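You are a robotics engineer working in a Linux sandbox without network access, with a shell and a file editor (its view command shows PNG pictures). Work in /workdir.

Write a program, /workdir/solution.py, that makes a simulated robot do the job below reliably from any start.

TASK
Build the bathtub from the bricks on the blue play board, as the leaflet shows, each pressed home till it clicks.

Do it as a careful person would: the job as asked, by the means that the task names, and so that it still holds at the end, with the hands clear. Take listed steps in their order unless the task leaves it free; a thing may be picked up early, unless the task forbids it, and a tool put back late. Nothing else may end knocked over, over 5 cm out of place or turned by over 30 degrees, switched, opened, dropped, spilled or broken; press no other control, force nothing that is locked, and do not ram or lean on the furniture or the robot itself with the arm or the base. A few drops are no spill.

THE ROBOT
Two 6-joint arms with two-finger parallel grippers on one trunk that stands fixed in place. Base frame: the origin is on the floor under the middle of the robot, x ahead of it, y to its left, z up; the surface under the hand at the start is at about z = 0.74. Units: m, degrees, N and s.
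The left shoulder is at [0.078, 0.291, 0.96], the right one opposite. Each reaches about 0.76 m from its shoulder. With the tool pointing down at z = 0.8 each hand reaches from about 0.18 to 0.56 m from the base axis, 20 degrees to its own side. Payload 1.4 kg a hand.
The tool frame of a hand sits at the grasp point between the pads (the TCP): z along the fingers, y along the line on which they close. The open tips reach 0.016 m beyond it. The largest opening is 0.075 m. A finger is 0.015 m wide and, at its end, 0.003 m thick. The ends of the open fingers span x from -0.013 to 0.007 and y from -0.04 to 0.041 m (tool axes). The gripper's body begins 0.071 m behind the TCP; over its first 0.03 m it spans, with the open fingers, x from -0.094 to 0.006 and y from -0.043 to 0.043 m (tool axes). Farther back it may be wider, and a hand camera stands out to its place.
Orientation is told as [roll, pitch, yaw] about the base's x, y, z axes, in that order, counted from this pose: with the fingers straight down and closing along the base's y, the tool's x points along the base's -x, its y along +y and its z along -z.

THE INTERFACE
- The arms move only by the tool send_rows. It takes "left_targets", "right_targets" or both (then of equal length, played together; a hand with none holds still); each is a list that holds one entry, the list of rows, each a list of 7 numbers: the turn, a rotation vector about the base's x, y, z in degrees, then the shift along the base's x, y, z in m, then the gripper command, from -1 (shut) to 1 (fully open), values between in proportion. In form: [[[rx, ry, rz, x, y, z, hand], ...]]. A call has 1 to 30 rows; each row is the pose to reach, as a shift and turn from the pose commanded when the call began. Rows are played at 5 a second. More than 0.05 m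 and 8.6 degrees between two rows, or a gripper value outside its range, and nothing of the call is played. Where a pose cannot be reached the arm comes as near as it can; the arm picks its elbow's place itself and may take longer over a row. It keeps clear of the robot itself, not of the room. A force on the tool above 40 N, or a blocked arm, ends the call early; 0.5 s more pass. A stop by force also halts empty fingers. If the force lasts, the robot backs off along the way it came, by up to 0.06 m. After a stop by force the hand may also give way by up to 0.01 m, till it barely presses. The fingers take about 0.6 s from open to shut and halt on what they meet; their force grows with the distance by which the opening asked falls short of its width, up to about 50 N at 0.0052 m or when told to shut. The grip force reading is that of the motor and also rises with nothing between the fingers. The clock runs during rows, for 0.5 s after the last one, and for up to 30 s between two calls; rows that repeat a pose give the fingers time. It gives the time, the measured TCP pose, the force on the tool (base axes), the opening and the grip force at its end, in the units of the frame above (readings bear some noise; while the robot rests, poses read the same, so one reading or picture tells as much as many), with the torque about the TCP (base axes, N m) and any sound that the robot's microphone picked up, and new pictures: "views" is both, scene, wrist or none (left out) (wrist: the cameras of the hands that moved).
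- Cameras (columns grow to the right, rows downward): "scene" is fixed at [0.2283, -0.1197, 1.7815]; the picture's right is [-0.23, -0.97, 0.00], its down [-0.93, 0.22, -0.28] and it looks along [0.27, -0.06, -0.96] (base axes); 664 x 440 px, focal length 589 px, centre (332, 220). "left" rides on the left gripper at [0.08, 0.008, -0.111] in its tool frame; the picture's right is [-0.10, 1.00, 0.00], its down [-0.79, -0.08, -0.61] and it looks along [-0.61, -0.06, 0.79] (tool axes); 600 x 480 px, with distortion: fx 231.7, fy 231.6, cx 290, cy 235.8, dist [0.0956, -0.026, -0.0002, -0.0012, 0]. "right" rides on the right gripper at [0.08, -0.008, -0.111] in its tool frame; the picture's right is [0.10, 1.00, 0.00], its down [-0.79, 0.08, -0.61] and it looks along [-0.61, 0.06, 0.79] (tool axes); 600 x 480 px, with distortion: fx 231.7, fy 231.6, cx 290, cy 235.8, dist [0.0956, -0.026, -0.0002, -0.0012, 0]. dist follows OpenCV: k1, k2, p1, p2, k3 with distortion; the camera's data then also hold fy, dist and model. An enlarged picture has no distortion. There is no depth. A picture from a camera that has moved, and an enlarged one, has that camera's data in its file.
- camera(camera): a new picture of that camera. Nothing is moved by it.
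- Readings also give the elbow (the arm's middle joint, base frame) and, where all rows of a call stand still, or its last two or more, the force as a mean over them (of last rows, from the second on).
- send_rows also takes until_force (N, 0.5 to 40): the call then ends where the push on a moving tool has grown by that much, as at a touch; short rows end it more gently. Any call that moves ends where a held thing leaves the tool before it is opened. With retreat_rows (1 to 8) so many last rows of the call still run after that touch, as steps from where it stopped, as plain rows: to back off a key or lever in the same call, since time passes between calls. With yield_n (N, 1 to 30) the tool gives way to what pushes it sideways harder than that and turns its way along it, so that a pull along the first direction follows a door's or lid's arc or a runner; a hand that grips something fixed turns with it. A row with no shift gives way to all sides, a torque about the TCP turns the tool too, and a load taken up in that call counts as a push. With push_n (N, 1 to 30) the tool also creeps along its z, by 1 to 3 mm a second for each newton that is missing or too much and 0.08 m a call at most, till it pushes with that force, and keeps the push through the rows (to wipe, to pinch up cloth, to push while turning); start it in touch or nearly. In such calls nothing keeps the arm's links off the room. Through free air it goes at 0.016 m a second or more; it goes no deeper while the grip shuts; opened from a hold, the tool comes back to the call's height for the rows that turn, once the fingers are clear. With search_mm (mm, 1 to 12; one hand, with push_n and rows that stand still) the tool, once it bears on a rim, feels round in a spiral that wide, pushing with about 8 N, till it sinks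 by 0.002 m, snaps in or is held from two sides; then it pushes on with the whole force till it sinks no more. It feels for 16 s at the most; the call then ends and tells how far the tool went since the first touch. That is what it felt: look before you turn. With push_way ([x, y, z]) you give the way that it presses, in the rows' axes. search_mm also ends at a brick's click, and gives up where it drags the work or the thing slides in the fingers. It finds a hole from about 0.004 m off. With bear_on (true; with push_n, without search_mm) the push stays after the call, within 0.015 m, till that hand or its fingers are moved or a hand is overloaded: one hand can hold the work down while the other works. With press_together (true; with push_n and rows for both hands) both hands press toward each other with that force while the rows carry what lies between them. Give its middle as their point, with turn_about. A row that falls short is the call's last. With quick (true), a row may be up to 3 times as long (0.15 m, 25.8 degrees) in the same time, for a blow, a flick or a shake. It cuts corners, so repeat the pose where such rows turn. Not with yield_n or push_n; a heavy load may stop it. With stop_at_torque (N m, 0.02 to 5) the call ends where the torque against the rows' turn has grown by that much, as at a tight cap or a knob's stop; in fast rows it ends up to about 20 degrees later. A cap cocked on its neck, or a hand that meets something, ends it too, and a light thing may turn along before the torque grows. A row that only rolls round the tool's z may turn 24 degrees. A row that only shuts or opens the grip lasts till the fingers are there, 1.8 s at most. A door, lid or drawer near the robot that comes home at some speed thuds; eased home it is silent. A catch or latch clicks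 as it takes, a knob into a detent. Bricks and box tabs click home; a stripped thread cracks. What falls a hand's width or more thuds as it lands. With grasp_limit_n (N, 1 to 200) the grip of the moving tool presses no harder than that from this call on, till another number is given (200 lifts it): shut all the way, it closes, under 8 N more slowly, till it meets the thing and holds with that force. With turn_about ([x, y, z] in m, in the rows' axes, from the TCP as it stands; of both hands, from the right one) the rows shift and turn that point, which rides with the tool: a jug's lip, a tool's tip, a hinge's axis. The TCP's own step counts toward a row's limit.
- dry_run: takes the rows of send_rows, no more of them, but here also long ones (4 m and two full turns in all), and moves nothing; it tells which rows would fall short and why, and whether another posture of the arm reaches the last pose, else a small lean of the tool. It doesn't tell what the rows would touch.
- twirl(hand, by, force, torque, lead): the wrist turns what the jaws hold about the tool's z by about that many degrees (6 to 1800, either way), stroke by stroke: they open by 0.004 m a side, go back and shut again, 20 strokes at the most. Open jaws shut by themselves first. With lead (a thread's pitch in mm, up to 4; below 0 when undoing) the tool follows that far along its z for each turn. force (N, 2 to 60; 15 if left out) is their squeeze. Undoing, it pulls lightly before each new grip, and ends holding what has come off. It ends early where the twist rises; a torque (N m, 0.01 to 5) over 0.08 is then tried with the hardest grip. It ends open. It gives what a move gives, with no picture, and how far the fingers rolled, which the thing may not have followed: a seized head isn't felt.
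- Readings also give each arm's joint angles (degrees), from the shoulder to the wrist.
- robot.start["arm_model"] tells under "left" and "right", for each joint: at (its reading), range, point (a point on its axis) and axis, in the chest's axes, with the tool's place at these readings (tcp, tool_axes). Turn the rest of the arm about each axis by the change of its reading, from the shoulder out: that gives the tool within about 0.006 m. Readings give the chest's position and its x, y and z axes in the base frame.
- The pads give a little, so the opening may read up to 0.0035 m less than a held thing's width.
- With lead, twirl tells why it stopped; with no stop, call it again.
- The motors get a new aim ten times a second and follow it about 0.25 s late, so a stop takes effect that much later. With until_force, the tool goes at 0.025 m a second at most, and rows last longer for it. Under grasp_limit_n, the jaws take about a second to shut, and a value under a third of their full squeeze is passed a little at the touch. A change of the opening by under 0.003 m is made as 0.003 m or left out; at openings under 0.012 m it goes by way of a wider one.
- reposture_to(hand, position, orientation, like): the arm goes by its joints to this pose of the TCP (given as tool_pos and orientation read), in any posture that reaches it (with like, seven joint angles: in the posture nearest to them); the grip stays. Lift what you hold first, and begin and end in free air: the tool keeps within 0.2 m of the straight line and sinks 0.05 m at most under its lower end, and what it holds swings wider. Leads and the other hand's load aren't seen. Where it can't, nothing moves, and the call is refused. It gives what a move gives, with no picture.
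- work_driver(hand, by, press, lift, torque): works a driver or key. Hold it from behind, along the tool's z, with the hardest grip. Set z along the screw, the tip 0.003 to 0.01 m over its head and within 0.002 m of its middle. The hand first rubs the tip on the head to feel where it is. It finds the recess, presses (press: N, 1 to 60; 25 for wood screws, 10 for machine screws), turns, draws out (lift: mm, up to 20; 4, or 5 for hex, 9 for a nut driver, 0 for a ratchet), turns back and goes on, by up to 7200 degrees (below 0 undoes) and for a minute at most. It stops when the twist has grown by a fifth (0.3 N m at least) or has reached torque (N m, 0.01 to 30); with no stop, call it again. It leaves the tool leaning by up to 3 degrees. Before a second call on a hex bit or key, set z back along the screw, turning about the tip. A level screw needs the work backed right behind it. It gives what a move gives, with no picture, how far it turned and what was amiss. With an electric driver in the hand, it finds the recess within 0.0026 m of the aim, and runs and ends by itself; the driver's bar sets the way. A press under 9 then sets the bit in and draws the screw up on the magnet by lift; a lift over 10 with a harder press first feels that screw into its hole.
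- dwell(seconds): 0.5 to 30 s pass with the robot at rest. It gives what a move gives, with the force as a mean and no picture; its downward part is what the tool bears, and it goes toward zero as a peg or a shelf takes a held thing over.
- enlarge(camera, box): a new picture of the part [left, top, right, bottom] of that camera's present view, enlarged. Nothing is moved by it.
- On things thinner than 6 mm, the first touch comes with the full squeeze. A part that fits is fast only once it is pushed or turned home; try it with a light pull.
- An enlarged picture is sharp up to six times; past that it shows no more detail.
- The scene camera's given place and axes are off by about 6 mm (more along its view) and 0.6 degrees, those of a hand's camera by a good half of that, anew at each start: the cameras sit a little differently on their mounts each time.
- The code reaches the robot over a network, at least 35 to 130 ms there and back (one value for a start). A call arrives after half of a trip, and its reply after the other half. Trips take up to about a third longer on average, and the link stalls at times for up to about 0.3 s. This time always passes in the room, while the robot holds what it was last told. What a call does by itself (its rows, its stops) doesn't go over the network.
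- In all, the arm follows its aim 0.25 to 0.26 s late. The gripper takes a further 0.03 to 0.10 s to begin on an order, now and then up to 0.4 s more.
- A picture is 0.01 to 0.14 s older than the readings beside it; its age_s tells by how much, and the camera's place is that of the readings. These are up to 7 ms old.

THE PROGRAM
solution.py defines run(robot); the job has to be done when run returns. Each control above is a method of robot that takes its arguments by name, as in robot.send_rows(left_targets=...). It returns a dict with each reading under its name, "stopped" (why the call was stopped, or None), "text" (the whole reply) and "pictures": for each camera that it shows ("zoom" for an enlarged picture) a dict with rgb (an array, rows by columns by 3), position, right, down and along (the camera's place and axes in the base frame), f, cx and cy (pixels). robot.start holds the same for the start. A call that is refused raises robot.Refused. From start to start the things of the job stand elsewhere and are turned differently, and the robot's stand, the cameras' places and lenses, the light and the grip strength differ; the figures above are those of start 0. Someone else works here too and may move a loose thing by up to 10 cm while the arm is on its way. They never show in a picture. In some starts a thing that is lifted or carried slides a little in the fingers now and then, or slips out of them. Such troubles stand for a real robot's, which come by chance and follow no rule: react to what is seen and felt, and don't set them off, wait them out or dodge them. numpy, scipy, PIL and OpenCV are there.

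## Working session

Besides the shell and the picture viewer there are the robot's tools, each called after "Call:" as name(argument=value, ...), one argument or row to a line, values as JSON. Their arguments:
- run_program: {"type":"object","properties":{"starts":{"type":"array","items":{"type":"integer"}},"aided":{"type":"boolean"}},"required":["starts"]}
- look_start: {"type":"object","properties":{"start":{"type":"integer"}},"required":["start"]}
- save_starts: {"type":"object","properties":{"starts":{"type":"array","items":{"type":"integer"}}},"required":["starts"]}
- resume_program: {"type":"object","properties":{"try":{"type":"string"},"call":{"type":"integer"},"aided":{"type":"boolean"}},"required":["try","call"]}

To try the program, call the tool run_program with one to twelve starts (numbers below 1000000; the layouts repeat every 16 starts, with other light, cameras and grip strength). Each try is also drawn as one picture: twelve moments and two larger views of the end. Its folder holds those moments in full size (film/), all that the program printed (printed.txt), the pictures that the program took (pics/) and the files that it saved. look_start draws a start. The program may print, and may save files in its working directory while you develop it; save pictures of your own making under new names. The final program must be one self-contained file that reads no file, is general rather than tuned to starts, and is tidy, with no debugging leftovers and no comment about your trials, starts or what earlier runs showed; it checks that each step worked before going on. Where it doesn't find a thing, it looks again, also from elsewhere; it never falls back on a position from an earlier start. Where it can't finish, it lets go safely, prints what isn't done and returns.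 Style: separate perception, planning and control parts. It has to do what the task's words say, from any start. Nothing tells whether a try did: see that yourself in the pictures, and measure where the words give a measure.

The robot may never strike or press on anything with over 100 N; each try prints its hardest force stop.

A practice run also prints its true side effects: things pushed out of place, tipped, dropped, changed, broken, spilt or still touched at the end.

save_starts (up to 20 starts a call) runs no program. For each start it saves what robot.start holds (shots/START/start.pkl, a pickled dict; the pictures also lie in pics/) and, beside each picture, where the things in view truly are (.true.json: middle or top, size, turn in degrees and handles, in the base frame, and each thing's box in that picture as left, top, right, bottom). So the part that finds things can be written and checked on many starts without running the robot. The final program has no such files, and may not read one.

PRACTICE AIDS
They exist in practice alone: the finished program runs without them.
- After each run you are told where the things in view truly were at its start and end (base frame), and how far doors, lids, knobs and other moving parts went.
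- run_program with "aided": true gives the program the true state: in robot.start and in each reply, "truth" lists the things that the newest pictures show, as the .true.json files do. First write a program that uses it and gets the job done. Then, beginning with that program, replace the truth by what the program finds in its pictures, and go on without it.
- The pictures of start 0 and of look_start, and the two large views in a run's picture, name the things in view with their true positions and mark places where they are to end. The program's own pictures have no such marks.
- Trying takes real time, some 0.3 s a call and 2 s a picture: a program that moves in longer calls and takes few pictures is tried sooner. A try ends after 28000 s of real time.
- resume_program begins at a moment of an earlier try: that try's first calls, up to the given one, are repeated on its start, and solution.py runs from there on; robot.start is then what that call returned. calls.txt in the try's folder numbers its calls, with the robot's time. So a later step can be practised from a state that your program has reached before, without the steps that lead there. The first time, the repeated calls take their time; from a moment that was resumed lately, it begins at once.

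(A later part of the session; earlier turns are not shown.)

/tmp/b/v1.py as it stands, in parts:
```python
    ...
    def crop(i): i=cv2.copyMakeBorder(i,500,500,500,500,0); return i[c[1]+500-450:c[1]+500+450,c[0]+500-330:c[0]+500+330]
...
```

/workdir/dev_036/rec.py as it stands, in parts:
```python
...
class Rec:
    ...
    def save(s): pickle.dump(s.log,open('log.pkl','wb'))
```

Call:
run_program(
  starts=[84,85,86,87,88,89,90,91,92,93,94,95],
)

```text
start 84: the program ran to its end; ended at 976 s after 768 calls; force stops 1, the hardest at 40 N; side effects: none; picture: runs/038_start84/film.png
truly, at the start (base frame, m): green base plate middle [0.507, -0.221, 0.753], turned 91.0 degrees; yellow two-by-four brick middle [0.449, -0.017, 0.759], turned 98.0 degrees; yellow two-by-four brick middle [0.464, 0.15, 0.759], turned -89.0 degrees; white two-by-eight building plate middle [0.435, -0.401, 0.752], turned 53.0 degrees; white two-by-eight building plate middle [0.523, 0.024, 0.753], turned 91.0 degrees; blue two-by-three building plate middle [0.595, -0.6, 0.753], turned -168.0 degrees; blue two-by-three building plate middle [0.619, -0.341, 0.753], turned -156.0 degrees; white one-by-six brick middle [0.514, -0.453, 0.759], turned 90.0 degrees; white one-by-six brick middle [0.639, -0.029, 0.759], turned 108.0 degrees; white one-by-four brick middle [0.558, -0.479, 0.759], turned -69.0 degrees; white one-by-four brick middle [0.493, -0.095, 0.759], turned -91.0 degrees; pink round brick middle [0.578, 0.018, 0.759], turned -168.0 degrees; brown one-by-four building plate middle [0.516, 0.148, 0.753], turned 88.0 degrees; purple one-by-two brick middle [0.616, -0.481, 0.759], turned 46.0 degrees; grey one-by-two brick middle [0.476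, -0.606, 0.759], turned -72.0 degrees; red round brick middle [0.592, -0.059, 0.759], turned 72.0 degrees
truly, at the end (base frame, m): green base plate middle [0.503, -0.229, 0.753], turned 92.0 degrees; yellow two-by-four brick middle [0.501, -0.197, 0.766], turned 2.0 degrees; yellow two-by-four brick middle [0.504, -0.261, 0.766], turned 2.0 degrees; white two-by-eight building plate middle [0.487, -0.229, 0.778], turned 92.0 degrees; white two-by-eight building plate middle [0.519, -0.228, 0.778], turned 92.0 degrees; blue two-by-three building plate middle [0.504, -0.253, 0.785], turned -88.0 degrees; blue two-by-three building plate middle [0.502, -0.205, 0.785], turned 92.0 degrees; white one-by-six brick middle [0.527, -0.228, 0.791], turned 92.0 degrees; white one-by-six brick middle [0.479, -0.23, 0.791], turned 92.0 degrees; white one-by-four brick middle [0.505, -0.285, 0.791], turned 2.0 degrees; white one-by-four brick middle [0.5, -0.173, 0.791], turned -178.0 degrees; pink round brick middle [0.502, -0.213, 0.798], turned -88.0 degrees; brown one-by-four building plate middle [0.504, -0.253, 0.804], turned 2.0 degrees; purple one-by-two brick middle [0.504, -0.253, 0.817], turned -177.0 degrees; grey one-by-two brick middle [0.505, -0.285, 0.83], turned 3.0 degrees; red round brick middle [0.481, -0.286, 0.81], turned 72.0 degrees
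Looking again, because the pink 2x2 round brick is not where it was.
The bathtub is built; every brick has clicked home.

start 85: the program ran to its end; ended at 1042 s after 813 calls; force stops 2, the hardest at 40 N; side effects: none; picture: runs/038_start85/film.png
truly, at the start (base frame, m): green base plate middle [0.558, -0.147, 0.753], turned 84.0 degrees; yellow two-by-four brick middle [0.639, 0.248, 0.759], turned -91.0 degrees; yellow two-by-four brick middle [0.447, 0.233, 0.759], turned 44.0 degrees; white two-by-eight building plate middle [0.463, -0.308, 0.753], turned -88.0 degrees; white two-by-eight building plate middle [0.523, 0.124, 0.753], turned 91.0 degrees; blue two-by-three building plate middle [0.511, -0.48, 0.753], turned 43.0 degrees; blue two-by-three building plate middle [0.629, -0.474, 0.753], turned 150.0 degrees; white one-by-six brick middle [0.514, -0.353, 0.759], turned 90.0 degrees; white one-by-six brick middle [0.42, 0.128, 0.748], turned 95.0 degrees; white one-by-four brick middle [0.432, -0.456, 0.757], turned 163.0 degrees; white one-by-four brick middle [0.45, 0.04, 0.759], turned -166.0 degrees; pink round brick middle [0.605, 0.015, 0.759], turned -180.0 degrees; brown one-by-four building plate middle [0.547, 0.218, 0.753], turned 8.0 degrees; purple one-by-two brick middle [0.625, -0.368, 0.759], turned 132.0 degrees; grey one-by-two brick middle [0.599, -0.297, 0.759], turned -33.0 degrees; red round brick middle [0.603, 0.175, 0.759], turned -173.0 degrees
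truly, at the end (base frame, m): green base plate middle [0.489, -0.201, 0.753], turned 88.0 degrees; yellow two-by-four brick middle [0.488, -0.233, 0.766], turned 178.0 degrees; yellow two-by-four brick middle [0.49, -0.169, 0.766], turned -2.0 degrees; white two-by-eight building plate middle [0.473, -0.2, 0.778], turned -92.0 degrees; white two-by-eight building plate middle [0.505, -0.202, 0.778], turned 88.0 degrees; blue two-by-three building plate middle [0.49, -0.177, 0.785], turned 88.0 degrees; blue two-by-three building plate middle [0.488, -0.225, 0.785], turned -92.0 degrees; white one-by-six brick middle [0.513, -0.202, 0.791], turned 88.0 degrees; white one-by-six brick middle [0.465, -0.2, 0.791], turned 88.0 degrees; white one-by-four brick middle [0.491, -0.145, 0.791], turned 178.0 degrees; white one-by-four brick middle [0.487, -0.257, 0.791], turned 178.0 degrees; pink round brick middle [0.49, -0.185, 0.798], turned 88.0 degrees; brown one-by-four building plate middle [0.488, -0.225, 0.804], turned -2.0 degrees; purple one-by-two brick middle [0.488, -0.225, 0.817], turned 178.0 degrees; grey one-by-two brick middle [0.487, -0.257, 0.81], turned -2.0 degrees; red round brick middle [0.463, -0.256, 0.81], turned 127.0 degrees
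The bathtub is built; every brick has clicked home.

start 86: the program ran to its end; ended at 946 s after 739 calls; force stops 1, the hardest at 40 N; side effects: none; picture: runs/038_start86/film.png
truly, at the start (base frame, m): green base plate middle [0.446, -0.262, 0.753], turned -1.0 degrees; yellow two-by-four brick middle [0.639, 0.148, 0.759], turned -91.0 degrees; yellow two-by-four brick middle [0.435, 0.14, 0.757], turned 85.0 degrees; white two-by-eight building plate middle [0.447, -0.407, 0.753], turned -104.0 degrees; white two-by-eight building plate middle [0.523, 0.024, 0.753], turned 91.0 degrees; blue two-by-three building plate middle [0.632, -0.544, 0.753], turned 173.0 degrees; blue two-by-three building plate middle [0.464, -0.556, 0.753], turned -58.0 degrees; white one-by-six brick middle [0.514, -0.453, 0.759], turned 90.0 degrees; white one-by-six brick middle [0.573, 0.029, 0.759], turned -91.0 degrees; white one-by-four brick middle [0.588, -0.426, 0.759], turned -60.0 degrees; white one-by-four brick middle [0.437, -0.046, 0.758], turned 59.0 degrees; pink round brick middle [0.448, 0.022, 0.759], turned 114.0 degrees; brown one-by-four building plate middle [0.608, 0.042, 0.753], turned -91.0 degrees; purple one-by-two brick middle [0.553, -0.574, 0.759], turned -158.0 degrees; grey one-by-two brick middle [0.643, -0.366, 0.759], turned -105.0 degrees; red round brick middle [0.483, 0.101, 0.759], turned -179.0 degrees
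truly, at the end (base frame, m): green base plate middle [0.484, -0.245, 0.753], turned 91.0 degrees; yellow two-by-four brick middle [0.485, -0.277, 0.766], turned -179.0 degrees; yellow two-by-four brick middle [0.484, -0.213, 0.766], turned 1.0 degrees; white two-by-eight building plate middle [0.468, -0.245, 0.778], turned 91.0 degrees; white two-by-eight building plate middle [0.5, -0.245, 0.778], turned 91.0 degrees; blue two-by-three building plate middle [0.485, -0.269, 0.785], turned 91.0 degrees; blue two-by-three building plate middle [0.484, -0.221, 0.785], turned -89.0 degrees; white one-by-six brick middle [0.508, -0.244, 0.791], turned 91.0 degrees; white one-by-six brick middle [0.46, -0.245, 0.791], turned 91.0 degrees; white one-by-four brick middle [0.485, -0.301, 0.791], turned 1.0 degrees; white one-by-four brick middle [0.484, -0.189, 0.791], turned 1.0 degrees; pink round brick middle [0.484, -0.229, 0.798], turned -179.0 degrees; brown one-by-four building plate middle [0.485, -0.269, 0.804], turned -179.0 degrees; purple one-by-two brick middle [0.485, -0.269, 0.817], turned 1.0 degrees; grey one-by-two brick middle [0.485, -0.301, 0.81], turned -179.0 degrees; red round brick middle [0.461, -0.301, 0.81], turned -179.0 degrees
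The bathtub is built; every brick has clicked home.

start 87: the program ran to its end; ended at 903 s after 741 calls; force stops 1, the hardest at 40 N; side effects: none; picture: runs/038_start87/film.png
truly, at the start (base frame, m): green base plate middle [0.579, -0.161, 0.753], turned 7.0 degrees; yellow two-by-four brick middle [0.636, 0.199, 0.759], turned -90.0 degrees; yellow two-by-four brick middle [0.484, -0.056, 0.759], turned -178.0 degrees; white two-by-eight building plate middle [0.461, -0.358, 0.753], turned -88.0 degrees; white two-by-eight building plate middle [0.52, 0.074, 0.753], turned 91.0 degrees; blue two-by-three building plate middle [0.472, -0.53, 0.753], turned -111.0 degrees; blue two-by-three building plate middle [0.535, -0.316, 0.753], turned -80.0 degrees; white one-by-six brick middle [0.634, -0.333, 0.759], turned 68.0 degrees; white one-by-six brick middle [0.586, 0.085, 0.759], turned 101.0 degrees; white one-by-four brick middle [0.641, -0.428, 0.759], turned -128.0 degrees; white one-by-four brick middle [0.418, 0.03, 0.748], turned 80.0 degrees; pink round brick middle [0.618, -0.003, 0.759], turned -80.0 degrees; brown one-by-four building plate middle [0.513, 0.199, 0.753], turned 88.0 degrees; purple one-by-two brick middle [0.541, -0.395, 0.759], turned -147.0 degrees; grey one-by-two brick middle [0.62, -0.499, 0.759], turned 4.0 degrees; red round brick middle [0.558, 0.201, 0.759], turned -133.0 degrees
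truly, at the end (base frame, m): green base plate middle [0.485, -0.204, 0.753], turned 91.0 degrees; yellow two-by-four brick middle [0.485, -0.235, 0.766], turned -179.0 degrees; yellow two-by-four brick middle [0.485, -0.172, 0.766], turned -179.0 degrees; white two-by-eight building plate middle [0.469, -0.204, 0.778], turned 91.0 degrees; white two-by-eight building plate middle [0.501, -0.203, 0.778], turned 91.0 degrees; blue two-by-three building plate middle [0.485, -0.227, 0.785], turned -89.0 degrees; blue two-by-three building plate middle [0.485, -0.18, 0.785], turned -89.0 degrees; white one-by-six brick middle [0.509, -0.203, 0.791], turned -89.0 degrees; white one-by-six brick middle [0.461, -0.204, 0.791], turned 91.0 degrees; white one-by-four brick middle [0.486, -0.259, 0.791], turned -179.0 degrees; white one-by-four brick middle [0.484, -0.148, 0.791], turned -179.0 degrees; pink round brick middle [0.485, -0.188, 0.798], turned -89.0 degrees; brown one-by-four building plate middle [0.485, -0.228, 0.804], turned -179.0 degrees; purple one-by-two brick middle [0.485, -0.228, 0.817], turned -179.0 degrees; grey one-by-two brick middle [0.486, -0.259, 0.81], turned 0.0 degrees; red round brick middle [0.462, -0.26, 0.81], turned 64.0 degrees
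Looking again, because the white 1x4 brick is not where it was.
The bathtub is built; every brick has clicked home.

start 88: the program ran to its end; ended at 1040 s after 842 calls; force stops 0; side effects: none; picture: runs/038_start88/film.png
truly, at the start (base frame, m): green base plate middle [0.562, -0.21, 0.753], turned -141.0 degrees; yellow two-by-four brick middle [0.639, 0.148, 0.759], turned -91.0 degrees; yellow two-by-four brick middle [0.437, 0.122, 0.758], turned -16.0 degrees; white two-by-eight building plate middle [0.463, -0.408, 0.753], turned -88.0 degrees; white two-by-eight building plate middle [0.523, 0.024, 0.753], turned 91.0 degrees; blue two-by-three building plate middle [0.596, -0.365, 0.753], turned 35.0 degrees; blue two-by-three building plate middle [0.432, -0.516, 0.75], turned 69.0 degrees; white one-by-six brick middle [0.514, -0.453, 0.759], turned 90.0 degrees; white one-by-six brick middle [0.594, 0.02, 0.759], turned 50.0 degrees; white one-by-four brick middle [0.643, -0.474, 0.759], turned 95.0 degrees; white one-by-four brick middle [0.426, 0.016, 0.748], turned -92.0 degrees; pink round brick middle [0.579, -0.063, 0.759], turned -92.0 degrees; brown one-by-four building plate middle [0.537, 0.165, 0.753], turned 166.0 degrees; purple one-by-two brick middle [0.576, -0.451, 0.759], turned -12.0 degrees; grey one-by-two brick middle [0.466, -0.605, 0.759], turned 111.0 degrees; red round brick middle [0.598, 0.164, 0.759], turned 178.0 degrees
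truly, at the end (base frame, m): green base plate middle [0.486, -0.225, 0.753], turned -91.0 degrees; yellow two-by-four brick middle [0.485, -0.257, 0.766], turned 179.0 degrees; yellow two-by-four brick middle [0.486, -0.193, 0.766], turned 179.0 degrees; white two-by-eight building plate middle [0.47, -0.225, 0.778], turned 89.0 degrees; white two-by-eight building plate middle [0.502, -0.225, 0.778], turned 89.0 degrees; blue two-by-three building plate middle [0.485, -0.249, 0.785], turned 89.0 degrees; blue two-by-three building plate middle [0.486, -0.201, 0.785], turned 89.0 degrees; white one-by-six brick middle [0.51, -0.225, 0.791], turned 89.0 degrees; white one-by-six brick middle [0.462, -0.225, 0.791], turned -91.0 degrees; white one-by-four brick middle [0.485, -0.281, 0.791], turned -1.0 degrees; white one-by-four brick middle [0.486, -0.169, 0.791], turned -1.0 degrees; pink round brick middle [0.486, -0.209, 0.798], turned -91.0 degrees; brown one-by-four building plate middle [0.485, -0.249, 0.804], turned 179.0 degrees; purple one-by-two brick middle [0.485, -0.249, 0.817], turned -1.0 degrees; grey one-by-two brick middle [0.485, -0.281, 0.83], turned 179.0 degrees; red round brick middle [0.461, -0.281, 0.81], turned 15.0 degrees
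Looking again, because the right arm stopped in row 5 (right hand): the held thing left the tool.
The bathtub is built; every brick has clicked home.

start 89: the program ran to its end; ended at 881 s after 759 calls; force stops 0; side effects: none; picture: runs/038_start89/film.png
truly, at the start (base frame, m): green base plate middle [0.552, -0.187, 0.753], turned -121.0 degrees; yellow two-by-four brick middle [0.635, 0.196, 0.759], turned -90.0 degrees; yellow two-by-four brick middle [0.46, 0.195, 0.759], turned -88.0 degrees; white two-by-eight building plate middle [0.467, -0.363, 0.753], turned -87.0 degrees; white two-by-eight building plate middle [0.521, 0.07, 0.753], turned 92.0 degrees; blue two-by-three building plate middle [0.448, -0.533, 0.751], turned 99.0 degrees; blue two-by-three building plate middle [0.585, -0.319, 0.753], turned 94.0 degrees; white one-by-six brick middle [0.519, -0.407, 0.759], turned 91.0 degrees; white one-by-six brick middle [0.631, 0.122, 0.759], turned -3.0 degrees; white one-by-four brick middle [0.598, -0.438, 0.759], turned -29.0 degrees; white one-by-four brick middle [0.573, -0.048, 0.759], turned 88.0 degrees; pink round brick middle [0.617, 0.023, 0.759], turned 29.0 degrees; brown one-by-four building plate middle [0.558, 0.206, 0.753], turned -13.0 degrees; purple one-by-two brick middle [0.512, -0.504, 0.759], turned -151.0 degrees; grey one-by-two brick middle [0.575, -0.549, 0.759], turned 75.0 degrees; red round brick middle [0.456, -0.042, 0.759], turned -45.0 degrees
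truly, at the end (base frame, m): green base plate middle [0.479, -0.202, 0.753], turned -89.0 degrees; yellow two-by-four brick middle [0.479, -0.234, 0.766], turned -179.0 degrees; yellow two-by-four brick middle [0.478, -0.17, 0.766], turned 1.0 degrees; white two-by-eight building plate middle [0.463, -0.202, 0.778], turned 91.0 degrees; white two-by-eight building plate middle [0.495, -0.202, 0.778], turned 91.0 degrees; blue two-by-three building plate middle [0.479, -0.178, 0.785], turned 91.0 degrees; blue two-by-three building plate middle [0.479, -0.226, 0.785], turned 91.0 degrees; white one-by-six brick middle [0.503, -0.202, 0.791], turned 91.0 degrees; white one-by-six brick middle [0.455, -0.202, 0.791], turned -89.0 degrees; white one-by-four brick middle [0.48, -0.258, 0.791], turned 1.0 degrees; white one-by-four brick middle [0.478, -0.146, 0.791], turned -179.0 degrees; pink round brick middle [0.479, -0.186, 0.798], turned 1.0 degrees; brown one-by-four building plate middle [0.479, -0.226, 0.804], turned -179.0 degrees; purple one-by-two brick middle [0.479, -0.226, 0.817], turned -179.0 degrees; grey one-by-two brick middle [0.48, -0.258, 0.83], turned -179.0 degrees; red round brick middle [0.456, -0.258, 0.81], turned -76.0 degrees
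The bathtub is built; every brick has clicked home.

start 90: the program ran to its end; ended at 1057 s after 821 calls; force stops 0; side effects: none; picture: runs/038_start90/film.png
truly, at the start (base frame, m): green base plate middle [0.508, -0.229, 0.753], turned 113.0 degrees; yellow two-by-four brick middle [0.637, 0.096, 0.759], turned -133.0 degrees; yellow two-by-four brick middle [0.469, 0.16, 0.759], turned -90.0 degrees; white two-by-eight building plate middle [0.444, -0.544, 0.753], turned -88.0 degrees; white two-by-eight building plate middle [0.526, 0.033, 0.753], turned 90.0 degrees; blue two-by-three building plate middle [0.605, -0.534, 0.753], turned 96.0 degrees; blue two-by-three building plate middle [0.62, -0.475, 0.753], turned 180.0 degrees; white one-by-six brick middle [0.444, -0.442, 0.759], turned -1.0 degrees; white one-by-six brick middle [0.575, 0.037, 0.759], turned -91.0 degrees; white one-by-four brick middle [0.526, -0.379, 0.759], turned 64.0 degrees; white one-by-four brick middle [0.425, -0.003, 0.748], turned -100.0 degrees; pink round brick middle [0.642, -0.05, 0.759], turned 65.0 degrees; brown one-by-four building plate middle [0.52, 0.157, 0.753], turned 87.0 degrees; purple one-by-two brick middle [0.614, -0.386, 0.759], turned 98.0 degrees; grey one-by-two brick middle [0.514, -0.595, 0.759], turned -175.0 degrees; red round brick middle [0.545, -0.07, 0.759], turned 179.0 degrees
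truly, at the end (base frame, m): green base plate middle [0.483, -0.229, 0.753], turned -94.0 degrees; yellow two-by-four brick middle [0.485, -0.197, 0.766], turned 176.0 degrees; yellow two-by-four brick middle [0.481, -0.261, 0.766], turned -4.0 degrees; white two-by-eight building plate middle [0.467, -0.228, 0.778], turned -94.0 degrees; white two-by-eight building plate middle [0.499, -0.23, 0.778], turned 86.0 degrees; blue two-by-three building plate middle [0.481, -0.253, 0.785], turned 86.0 degrees; blue two-by-three building plate middle [0.484, -0.205, 0.785], turned -94.0 degrees; white one-by-six brick middle [0.507, -0.231, 0.791], turned -94.0 degrees; white one-by-six brick middle [0.459, -0.227, 0.791], turned 86.0 degrees; white one-by-four brick middle [0.486, -0.173, 0.791], turned -4.0 degrees; white one-by-four brick middle [0.479, -0.285, 0.791], turned -4.0 degrees; pink round brick middle [0.484, -0.213, 0.798], turned 86.0 degrees; brown one-by-four building plate middle [0.481, -0.253, 0.804], turned 176.0 degrees; purple one-by-two brick middle [0.481, -0.253, 0.817], turned -4.0 degrees; grey one-by-two brick middle [0.479, -0.285, 0.83], turned 177.0 degrees; red round brick middle [0.455, -0.283, 0.81], turned 178.0 degrees
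Looking again, because the white 1x4 brick is not where it was.
The bathtub is built; every brick has clicked home.

start 91: the program ran to its end; ended at 1015 s after 814 calls; force stops 0; side effects: none; picture: runs/038_start91/film.png
truly, at the start (base frame, m): green base plate middle [0.524, -0.163, 0.753], turned -172.0 degrees; yellow two-by-four brick middle [0.639, 0.198, 0.759], turned -91.0 degrees; yellow two-by-four brick middle [0.464, 0.2, 0.759], turned -89.0 degrees; white two-by-eight building plate middle [0.463, -0.358, 0.753], turned -88.0 degrees; white two-by-eight building plate middle [0.523, 0.074, 0.753], turned 91.0 degrees; blue two-by-three building plate middle [0.544, -0.533, 0.753], turned -89.0 degrees; blue two-by-three building plate middle [0.632, -0.292, 0.753], turned -124.0 degrees; white one-by-six brick middle [0.464, -0.456, 0.759], turned -178.0 degrees; white one-by-six brick middle [0.632, 0.102, 0.759], turned -143.0 degrees; white one-by-four brick middle [0.634, -0.505, 0.759], turned -109.0 degrees; white one-by-four brick middle [0.459, -0.028, 0.759], turned -136.0 degrees; pink round brick middle [0.617, 0.018, 0.759], turned 80.0 degrees; brown one-by-four building plate middle [0.516, 0.198, 0.753], turned 88.0 degrees; purple one-by-two brick middle [0.596, -0.372, 0.759], turned -126.0 degrees; grey one-by-two brick middle [0.433, -0.514, 0.756], turned 45.0 degrees; red round brick middle [0.466, 0.036, 0.759], turned 15.0 degrees
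truly, at the end (base frame, m): green base plate middle [0.479, -0.195, 0.753], turned 90.0 degrees; yellow two-by-four brick middle [0.479, -0.227, 0.766], turned -180.0 degrees; yellow two-by-four brick middle [0.479, -0.163, 0.766], turned -180.0 degrees; white two-by-eight building plate middle [0.463, -0.195, 0.778], turned 90.0 degrees; white two-by-eight building plate middle [0.495, -0.195, 0.778], turned 90.0 degrees; blue two-by-three building plate middle [0.479, -0.219, 0.785], turned -90.0 degrees; blue two-by-three building plate middle [0.479, -0.171, 0.785], turned -90.0 degrees; white one-by-six brick middle [0.503, -0.195, 0.791], turned 90.0 degrees; white one-by-six brick middle [0.455, -0.195, 0.791], turned -90.0 degrees; white one-by-four brick middle [0.479, -0.251, 0.791], turned 0.0 degrees; white one-by-four brick middle [0.479, -0.139, 0.791], turned -180.0 degrees; pink round brick middle [0.479, -0.179, 0.798], turned 0.0 degrees; brown one-by-four building plate middle [0.479, -0.219, 0.804], turned -180.0 degrees; purple one-by-two brick middle [0.479, -0.219, 0.817], turned 0.0 degrees; grey one-by-two brick middle [0.479, -0.251, 0.81], turned 0.0 degrees; red round brick middle [0.455, -0.251, 0.81], turned -121.0 degrees
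The bathtub is built; every brick has clicked home.

start 92: the program ran to its end; ended at 913 s after 728 calls; force stops 0; side effects: none; picture: runs/038_start92/film.png
truly, at the start (base frame, m): green base plate middle [0.482, -0.245, 0.753], turned 77.0 degrees; yellow two-by-four brick middle [0.639, 0.148, 0.759], turned -91.0 degrees; yellow two-by-four brick middle [0.43, 0.071, 0.757], turned 142.0 degrees; white two-by-eight building plate middle [0.448, -0.414, 0.753], turned -99.0 degrees; white two-by-eight building plate middle [0.523, 0.024, 0.753], turned 91.0 degrees; blue two-by-three building plate middle [0.625, -0.568, 0.753], turned -11.0 degrees; blue two-by-three building plate middle [0.573, -0.375, 0.753], turned 111.0 degrees; white one-by-six brick middle [0.455, -0.589, 0.759], turned 15.0 degrees; white one-by-six brick middle [0.6, 0.02, 0.759], turned 92.0 degrees; white one-by-four brick middle [0.532, -0.507, 0.759], turned 139.0 degrees; white one-by-four brick middle [0.461, -0.014, 0.759], turned -83.0 degrees; pink round brick middle [0.579, -0.106, 0.759], turned 145.0 degrees; brown one-by-four building plate middle [0.516, 0.148, 0.753], turned 88.0 degrees; purple one-by-two brick middle [0.435, -0.534, 0.757], turned 30.0 degrees; grey one-by-two brick middle [0.624, -0.459, 0.759], turned 118.0 degrees; red round brick middle [0.513, -0.105, 0.759], turned 6.0 degrees
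truly, at the end (base frame, m): green base plate middle [0.485, -0.239, 0.753], turned 89.0 degrees; yellow two-by-four brick middle [0.484, -0.271, 0.766], turned 179.0 degrees; yellow two-by-four brick middle [0.485, -0.207, 0.766], turned 179.0 degrees; white two-by-eight building plate middle [0.469, -0.239, 0.778], turned 89.0 degrees; white two-by-eight building plate middle [0.501, -0.239, 0.778], turned 89.0 degrees; blue two-by-three building plate middle [0.484, -0.263, 0.785], turned -91.0 degrees; blue two-by-three building plate middle [0.485, -0.215, 0.785], turned 89.0 degrees; white one-by-six brick middle [0.509, -0.239, 0.791], turned -91.0 degrees; white one-by-six brick middle [0.461, -0.239, 0.791], turned -91.0 degrees; white one-by-four brick middle [0.484, -0.295, 0.791], turned 179.0 degrees; white one-by-four brick middle [0.486, -0.183, 0.791], turned 179.0 degrees; pink round brick middle [0.485, -0.223, 0.798], turned -1.0 degrees; brown one-by-four building plate middle [0.484, -0.263, 0.804], turned 179.0 degrees; purple one-by-two brick middle [0.484, -0.263, 0.817], turned -1.0 degrees; grey one-by-two brick middle [0.484, -0.295, 0.83], turned 179.0 degrees; red round brick middle [0.46, -0.295, 0.81], turned -69.0 degrees
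Looking again, because the right arm stopped in row 5 (right hand): the held thing left the tool.
Looking again, because the white 1x6 brick is not where it was.
The bathtub is built; every brick has clicked home.

start 93: the program ran to its end; ended at 871 s after 737 calls; force stops 1, the hardest at 40 N; side effects: none; picture: runs/038_start93/film.png
truly, at the start (base frame, m): green base plate middle [0.448, -0.236, 0.753], turned 38.0 degrees; yellow two-by-four brick middle [0.639, 0.098, 0.759], turned -91.0 degrees; yellow two-by-four brick middle [0.472, 0.082, 0.759], turned -94.0 degrees; white two-by-eight building plate middle [0.461, -0.424, 0.753], turned -90.0 degrees; white two-by-eight building plate middle [0.523, -0.026, 0.753], turned 91.0 degrees; blue two-by-three building plate middle [0.454, -0.58, 0.753], turned 34.0 degrees; blue two-by-three building plate middle [0.552, -0.384, 0.753], turned -90.0 degrees; white one-by-six brick middle [0.615, -0.422, 0.759], turned 74.0 degrees; white one-by-six brick middle [0.642, -0.041, 0.759], turned 111.0 degrees; white one-by-four brick middle [0.6, -0.571, 0.759], turned 12.0 degrees; white one-by-four brick middle [0.471, -0.047, 0.759], turned 59.0 degrees; pink round brick middle [0.643, -0.139, 0.759], turned 72.0 degrees; brown one-by-four building plate middle [0.516, 0.098, 0.753], turned 88.0 degrees; purple one-by-two brick middle [0.525, -0.466, 0.759], turned -68.0 degrees; grey one-by-two brick middle [0.447, -0.638, 0.759], turned 135.0 degrees; red round brick middle [0.507, -0.128, 0.759], turned -83.0 degrees
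truly, at the end (base frame, m): green base plate middle [0.486, -0.239, 0.753], turned 92.0 degrees; yellow two-by-four brick middle [0.487, -0.271, 0.766], turned -178.0 degrees; yellow two-by-four brick middle [0.485, -0.207, 0.766], turned 2.0 degrees; white two-by-eight building plate middle [0.47, -0.24, 0.778], turned 92.0 degrees; white two-by-eight building plate middle [0.502, -0.239, 0.778], turned 92.0 degrees; blue two-by-three building plate middle [0.485, -0.215, 0.785], turned 92.0 degrees; blue two-by-three building plate middle [0.486, -0.263, 0.785], turned 91.0 degrees; white one-by-six brick middle [0.51, -0.238, 0.791], turned -88.0 degrees; white one-by-six brick middle [0.462, -0.24, 0.791], turned 92.0 degrees; white one-by-four brick middle [0.487, -0.295, 0.791], turned 2.0 degrees; white one-by-four brick middle [0.484, -0.183, 0.791], turned 2.0 degrees; pink round brick middle [0.485, -0.223, 0.798], turned 2.0 degrees; brown one-by-four building plate middle [0.486, -0.263, 0.804], turned -178.0 degrees; purple one-by-two brick middle [0.486, -0.263, 0.817], turned 2.0 degrees; grey one-by-two brick middle [0.487, -0.295, 0.83], turned -178.0 degrees; red round brick middle [0.463, -0.296, 0.81], turned -99.0 degrees
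Looking again, because the right arm stopped in row 22 (right hand): the held thing left the tool.
The bathtub is built; every brick has clicked home.

start 94: the program ran to its end; ended at 1128 s after 855 calls; force stops 0; side effects: none; picture: runs/038_start94/film.png
truly, at the start (base frame, m): green base plate middle [0.472, -0.141, 0.753], turned 84.0 degrees; yellow two-by-four brick middle [0.62, 0.261, 0.759], turned -5.0 degrees; yellow two-by-four brick middle [0.464, 0.25, 0.759], turned -89.0 degrees; white two-by-eight building plate middle [0.463, -0.308, 0.753], turned -88.0 degrees; white two-by-eight building plate middle [0.523, 0.124, 0.753], turned 91.0 degrees; blue two-by-three building plate middle [0.469, -0.455, 0.753], turned -174.0 degrees; blue two-by-three building plate middle [0.581, -0.266, 0.753], turned 93.0 degrees; white one-by-six brick middle [0.514, -0.353, 0.759], turned 90.0 degrees; white one-by-six brick middle [0.573, 0.129, 0.759], turned -91.0 degrees; white one-by-four brick middle [0.616, -0.4, 0.759], turned -11.0 degrees; white one-by-four brick middle [0.433, 0.126, 0.757], turned -10.0 degrees; pink round brick middle [0.603, 0.003, 0.759], turned 110.0 degrees; brown one-by-four building plate middle [0.433, 0.048, 0.751], turned 166.0 degrees; purple one-by-two brick middle [0.643, -0.337, 0.759], turned 59.0 degrees; grey one-by-two brick middle [0.622, -0.451, 0.759], turned -74.0 degrees; red round brick middle [0.563, 0.255, 0.759], turned 53.0 degrees
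truly, at the end (base frame, m): green base plate middle [0.486, -0.202, 0.753], turned 88.0 degrees; yellow two-by-four brick middle [0.485, -0.234, 0.766], turned -2.0 degrees; yellow two-by-four brick middle [0.487, -0.17, 0.766], turned 178.0 degrees; white two-by-eight building plate middle [0.47, -0.202, 0.778], turned -92.0 degrees; white two-by-eight building plate middle [0.502, -0.203, 0.778], turned 88.0 degrees; blue two-by-three building plate middle [0.487, -0.178, 0.785], turned -92.0 degrees; blue two-by-three building plate middle [0.485, -0.226, 0.785], turned 88.0 degrees; white one-by-six brick middle [0.51, -0.203, 0.791], turned 88.0 degrees; white one-by-six brick middle [0.462, -0.201, 0.791], turned -92.0 degrees; white one-by-four brick middle [0.488, -0.146, 0.791], turned -2.0 degrees; white one-by-four brick middle [0.484, -0.258, 0.791], turned -2.0 degrees; pink round brick middle [0.487, -0.186, 0.798], turned 88.0 degrees; brown one-by-four building plate middle [0.485, -0.226, 0.804], turned 178.0 degrees; purple one-by-two brick middle [0.485, -0.226, 0.817], turned 178.0 degrees; grey one-by-two brick middle [0.484, -0.258, 0.81], turned 178.0 degrees; red round brick middle [0.46, -0.257, 0.81], turned 67.0 degrees
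Looking again, because the yellow 2x4 brick is not where it was.
Looking again, because the red 1x1 round brick has slid in the fingers.
The bathtub is built; every brick has clicked home.

start 95: the program ran to its end; ended at 908 s after 745 calls; force stops 0; side effects: none; picture: runs/038_start95/film.png
truly, at the start (base frame, m): green base plate middle [0.534, -0.182, 0.753], turned 9.0 degrees; yellow two-by-four brick middle [0.641, 0.162, 0.759], turned -90.0 degrees; yellow two-by-four brick middle [0.463, -0.076, 0.759], turned -12.0 degrees; white two-by-eight building plate middle [0.47, -0.396, 0.753], turned -87.0 degrees; white two-by-eight building plate middle [0.606, -0.057, 0.753], turned -178.0 degrees; blue two-by-three building plate middle [0.556, -0.519, 0.753], turned -91.0 degrees; blue two-by-three building plate middle [0.605, -0.337, 0.753], turned 118.0 degrees; white one-by-six brick middle [0.528, -0.398, 0.759], turned 68.0 degrees; white one-by-six brick middle [0.457, 0.054, 0.759], turned -152.0 degrees; white one-by-four brick middle [0.634, -0.559, 0.759], turned -75.0 degrees; white one-by-four brick middle [0.432, 0.129, 0.757], turned -158.0 degrees; pink round brick middle [0.629, 0.002, 0.759], turned -48.0 degrees; brown one-by-four building plate middle [0.517, 0.161, 0.753], turned 89.0 degrees; purple one-by-two brick middle [0.637, -0.49, 0.759], turned -39.0 degrees; grey one-by-two brick middle [0.47, -0.495, 0.759], turned -74.0 degrees; red round brick middle [0.589, 0.11, 0.759], turned -105.0 degrees
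truly, at the end (base frame, m): green base plate middle [0.487, -0.218, 0.753], turned -86.0 degrees; yellow two-by-four brick middle [0.489, -0.25, 0.766], turned -176.0 degrees; yellow two-by-four brick middle [0.485, -0.186, 0.766], turned 4.0 degrees; white two-by-eight building plate middle [0.471, -0.219, 0.778], turned 94.0 degrees; white two-by-eight building plate middle [0.503, -0.217, 0.778], turned -86.0 degrees; blue two-by-three building plate middle [0.488, -0.242, 0.785], turned -86.0 degrees; blue two-by-three building plate middle [0.485, -0.194, 0.785], turned 94.0 degrees; white one-by-six brick middle [0.511, -0.217, 0.791], turned -86.0 degrees; white one-by-six brick middle [0.463, -0.22, 0.791], turned -86.0 degrees; white one-by-four brick middle [0.49, -0.274, 0.791], turned 4.0 degrees; white one-by-four brick middle [0.483, -0.162, 0.791], turned -176.0 degrees; pink round brick middle [0.486, -0.202, 0.798], turned -86.0 degrees; brown one-by-four building plate middle [0.488, -0.242, 0.804], turned 4.0 degrees; purple one-by-two brick middle [0.488, -0.242, 0.817], turned 4.0 degrees; grey one-by-two brick middle [0.49, -0.274, 0.81], turned 4.0 degrees; red round brick middle [0.466, -0.276, 0.81], turned -121.0 degrees
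Looking again, because the brown 1x4 plate is not where it was.
The bathtub is built; every brick has clicked home.
```

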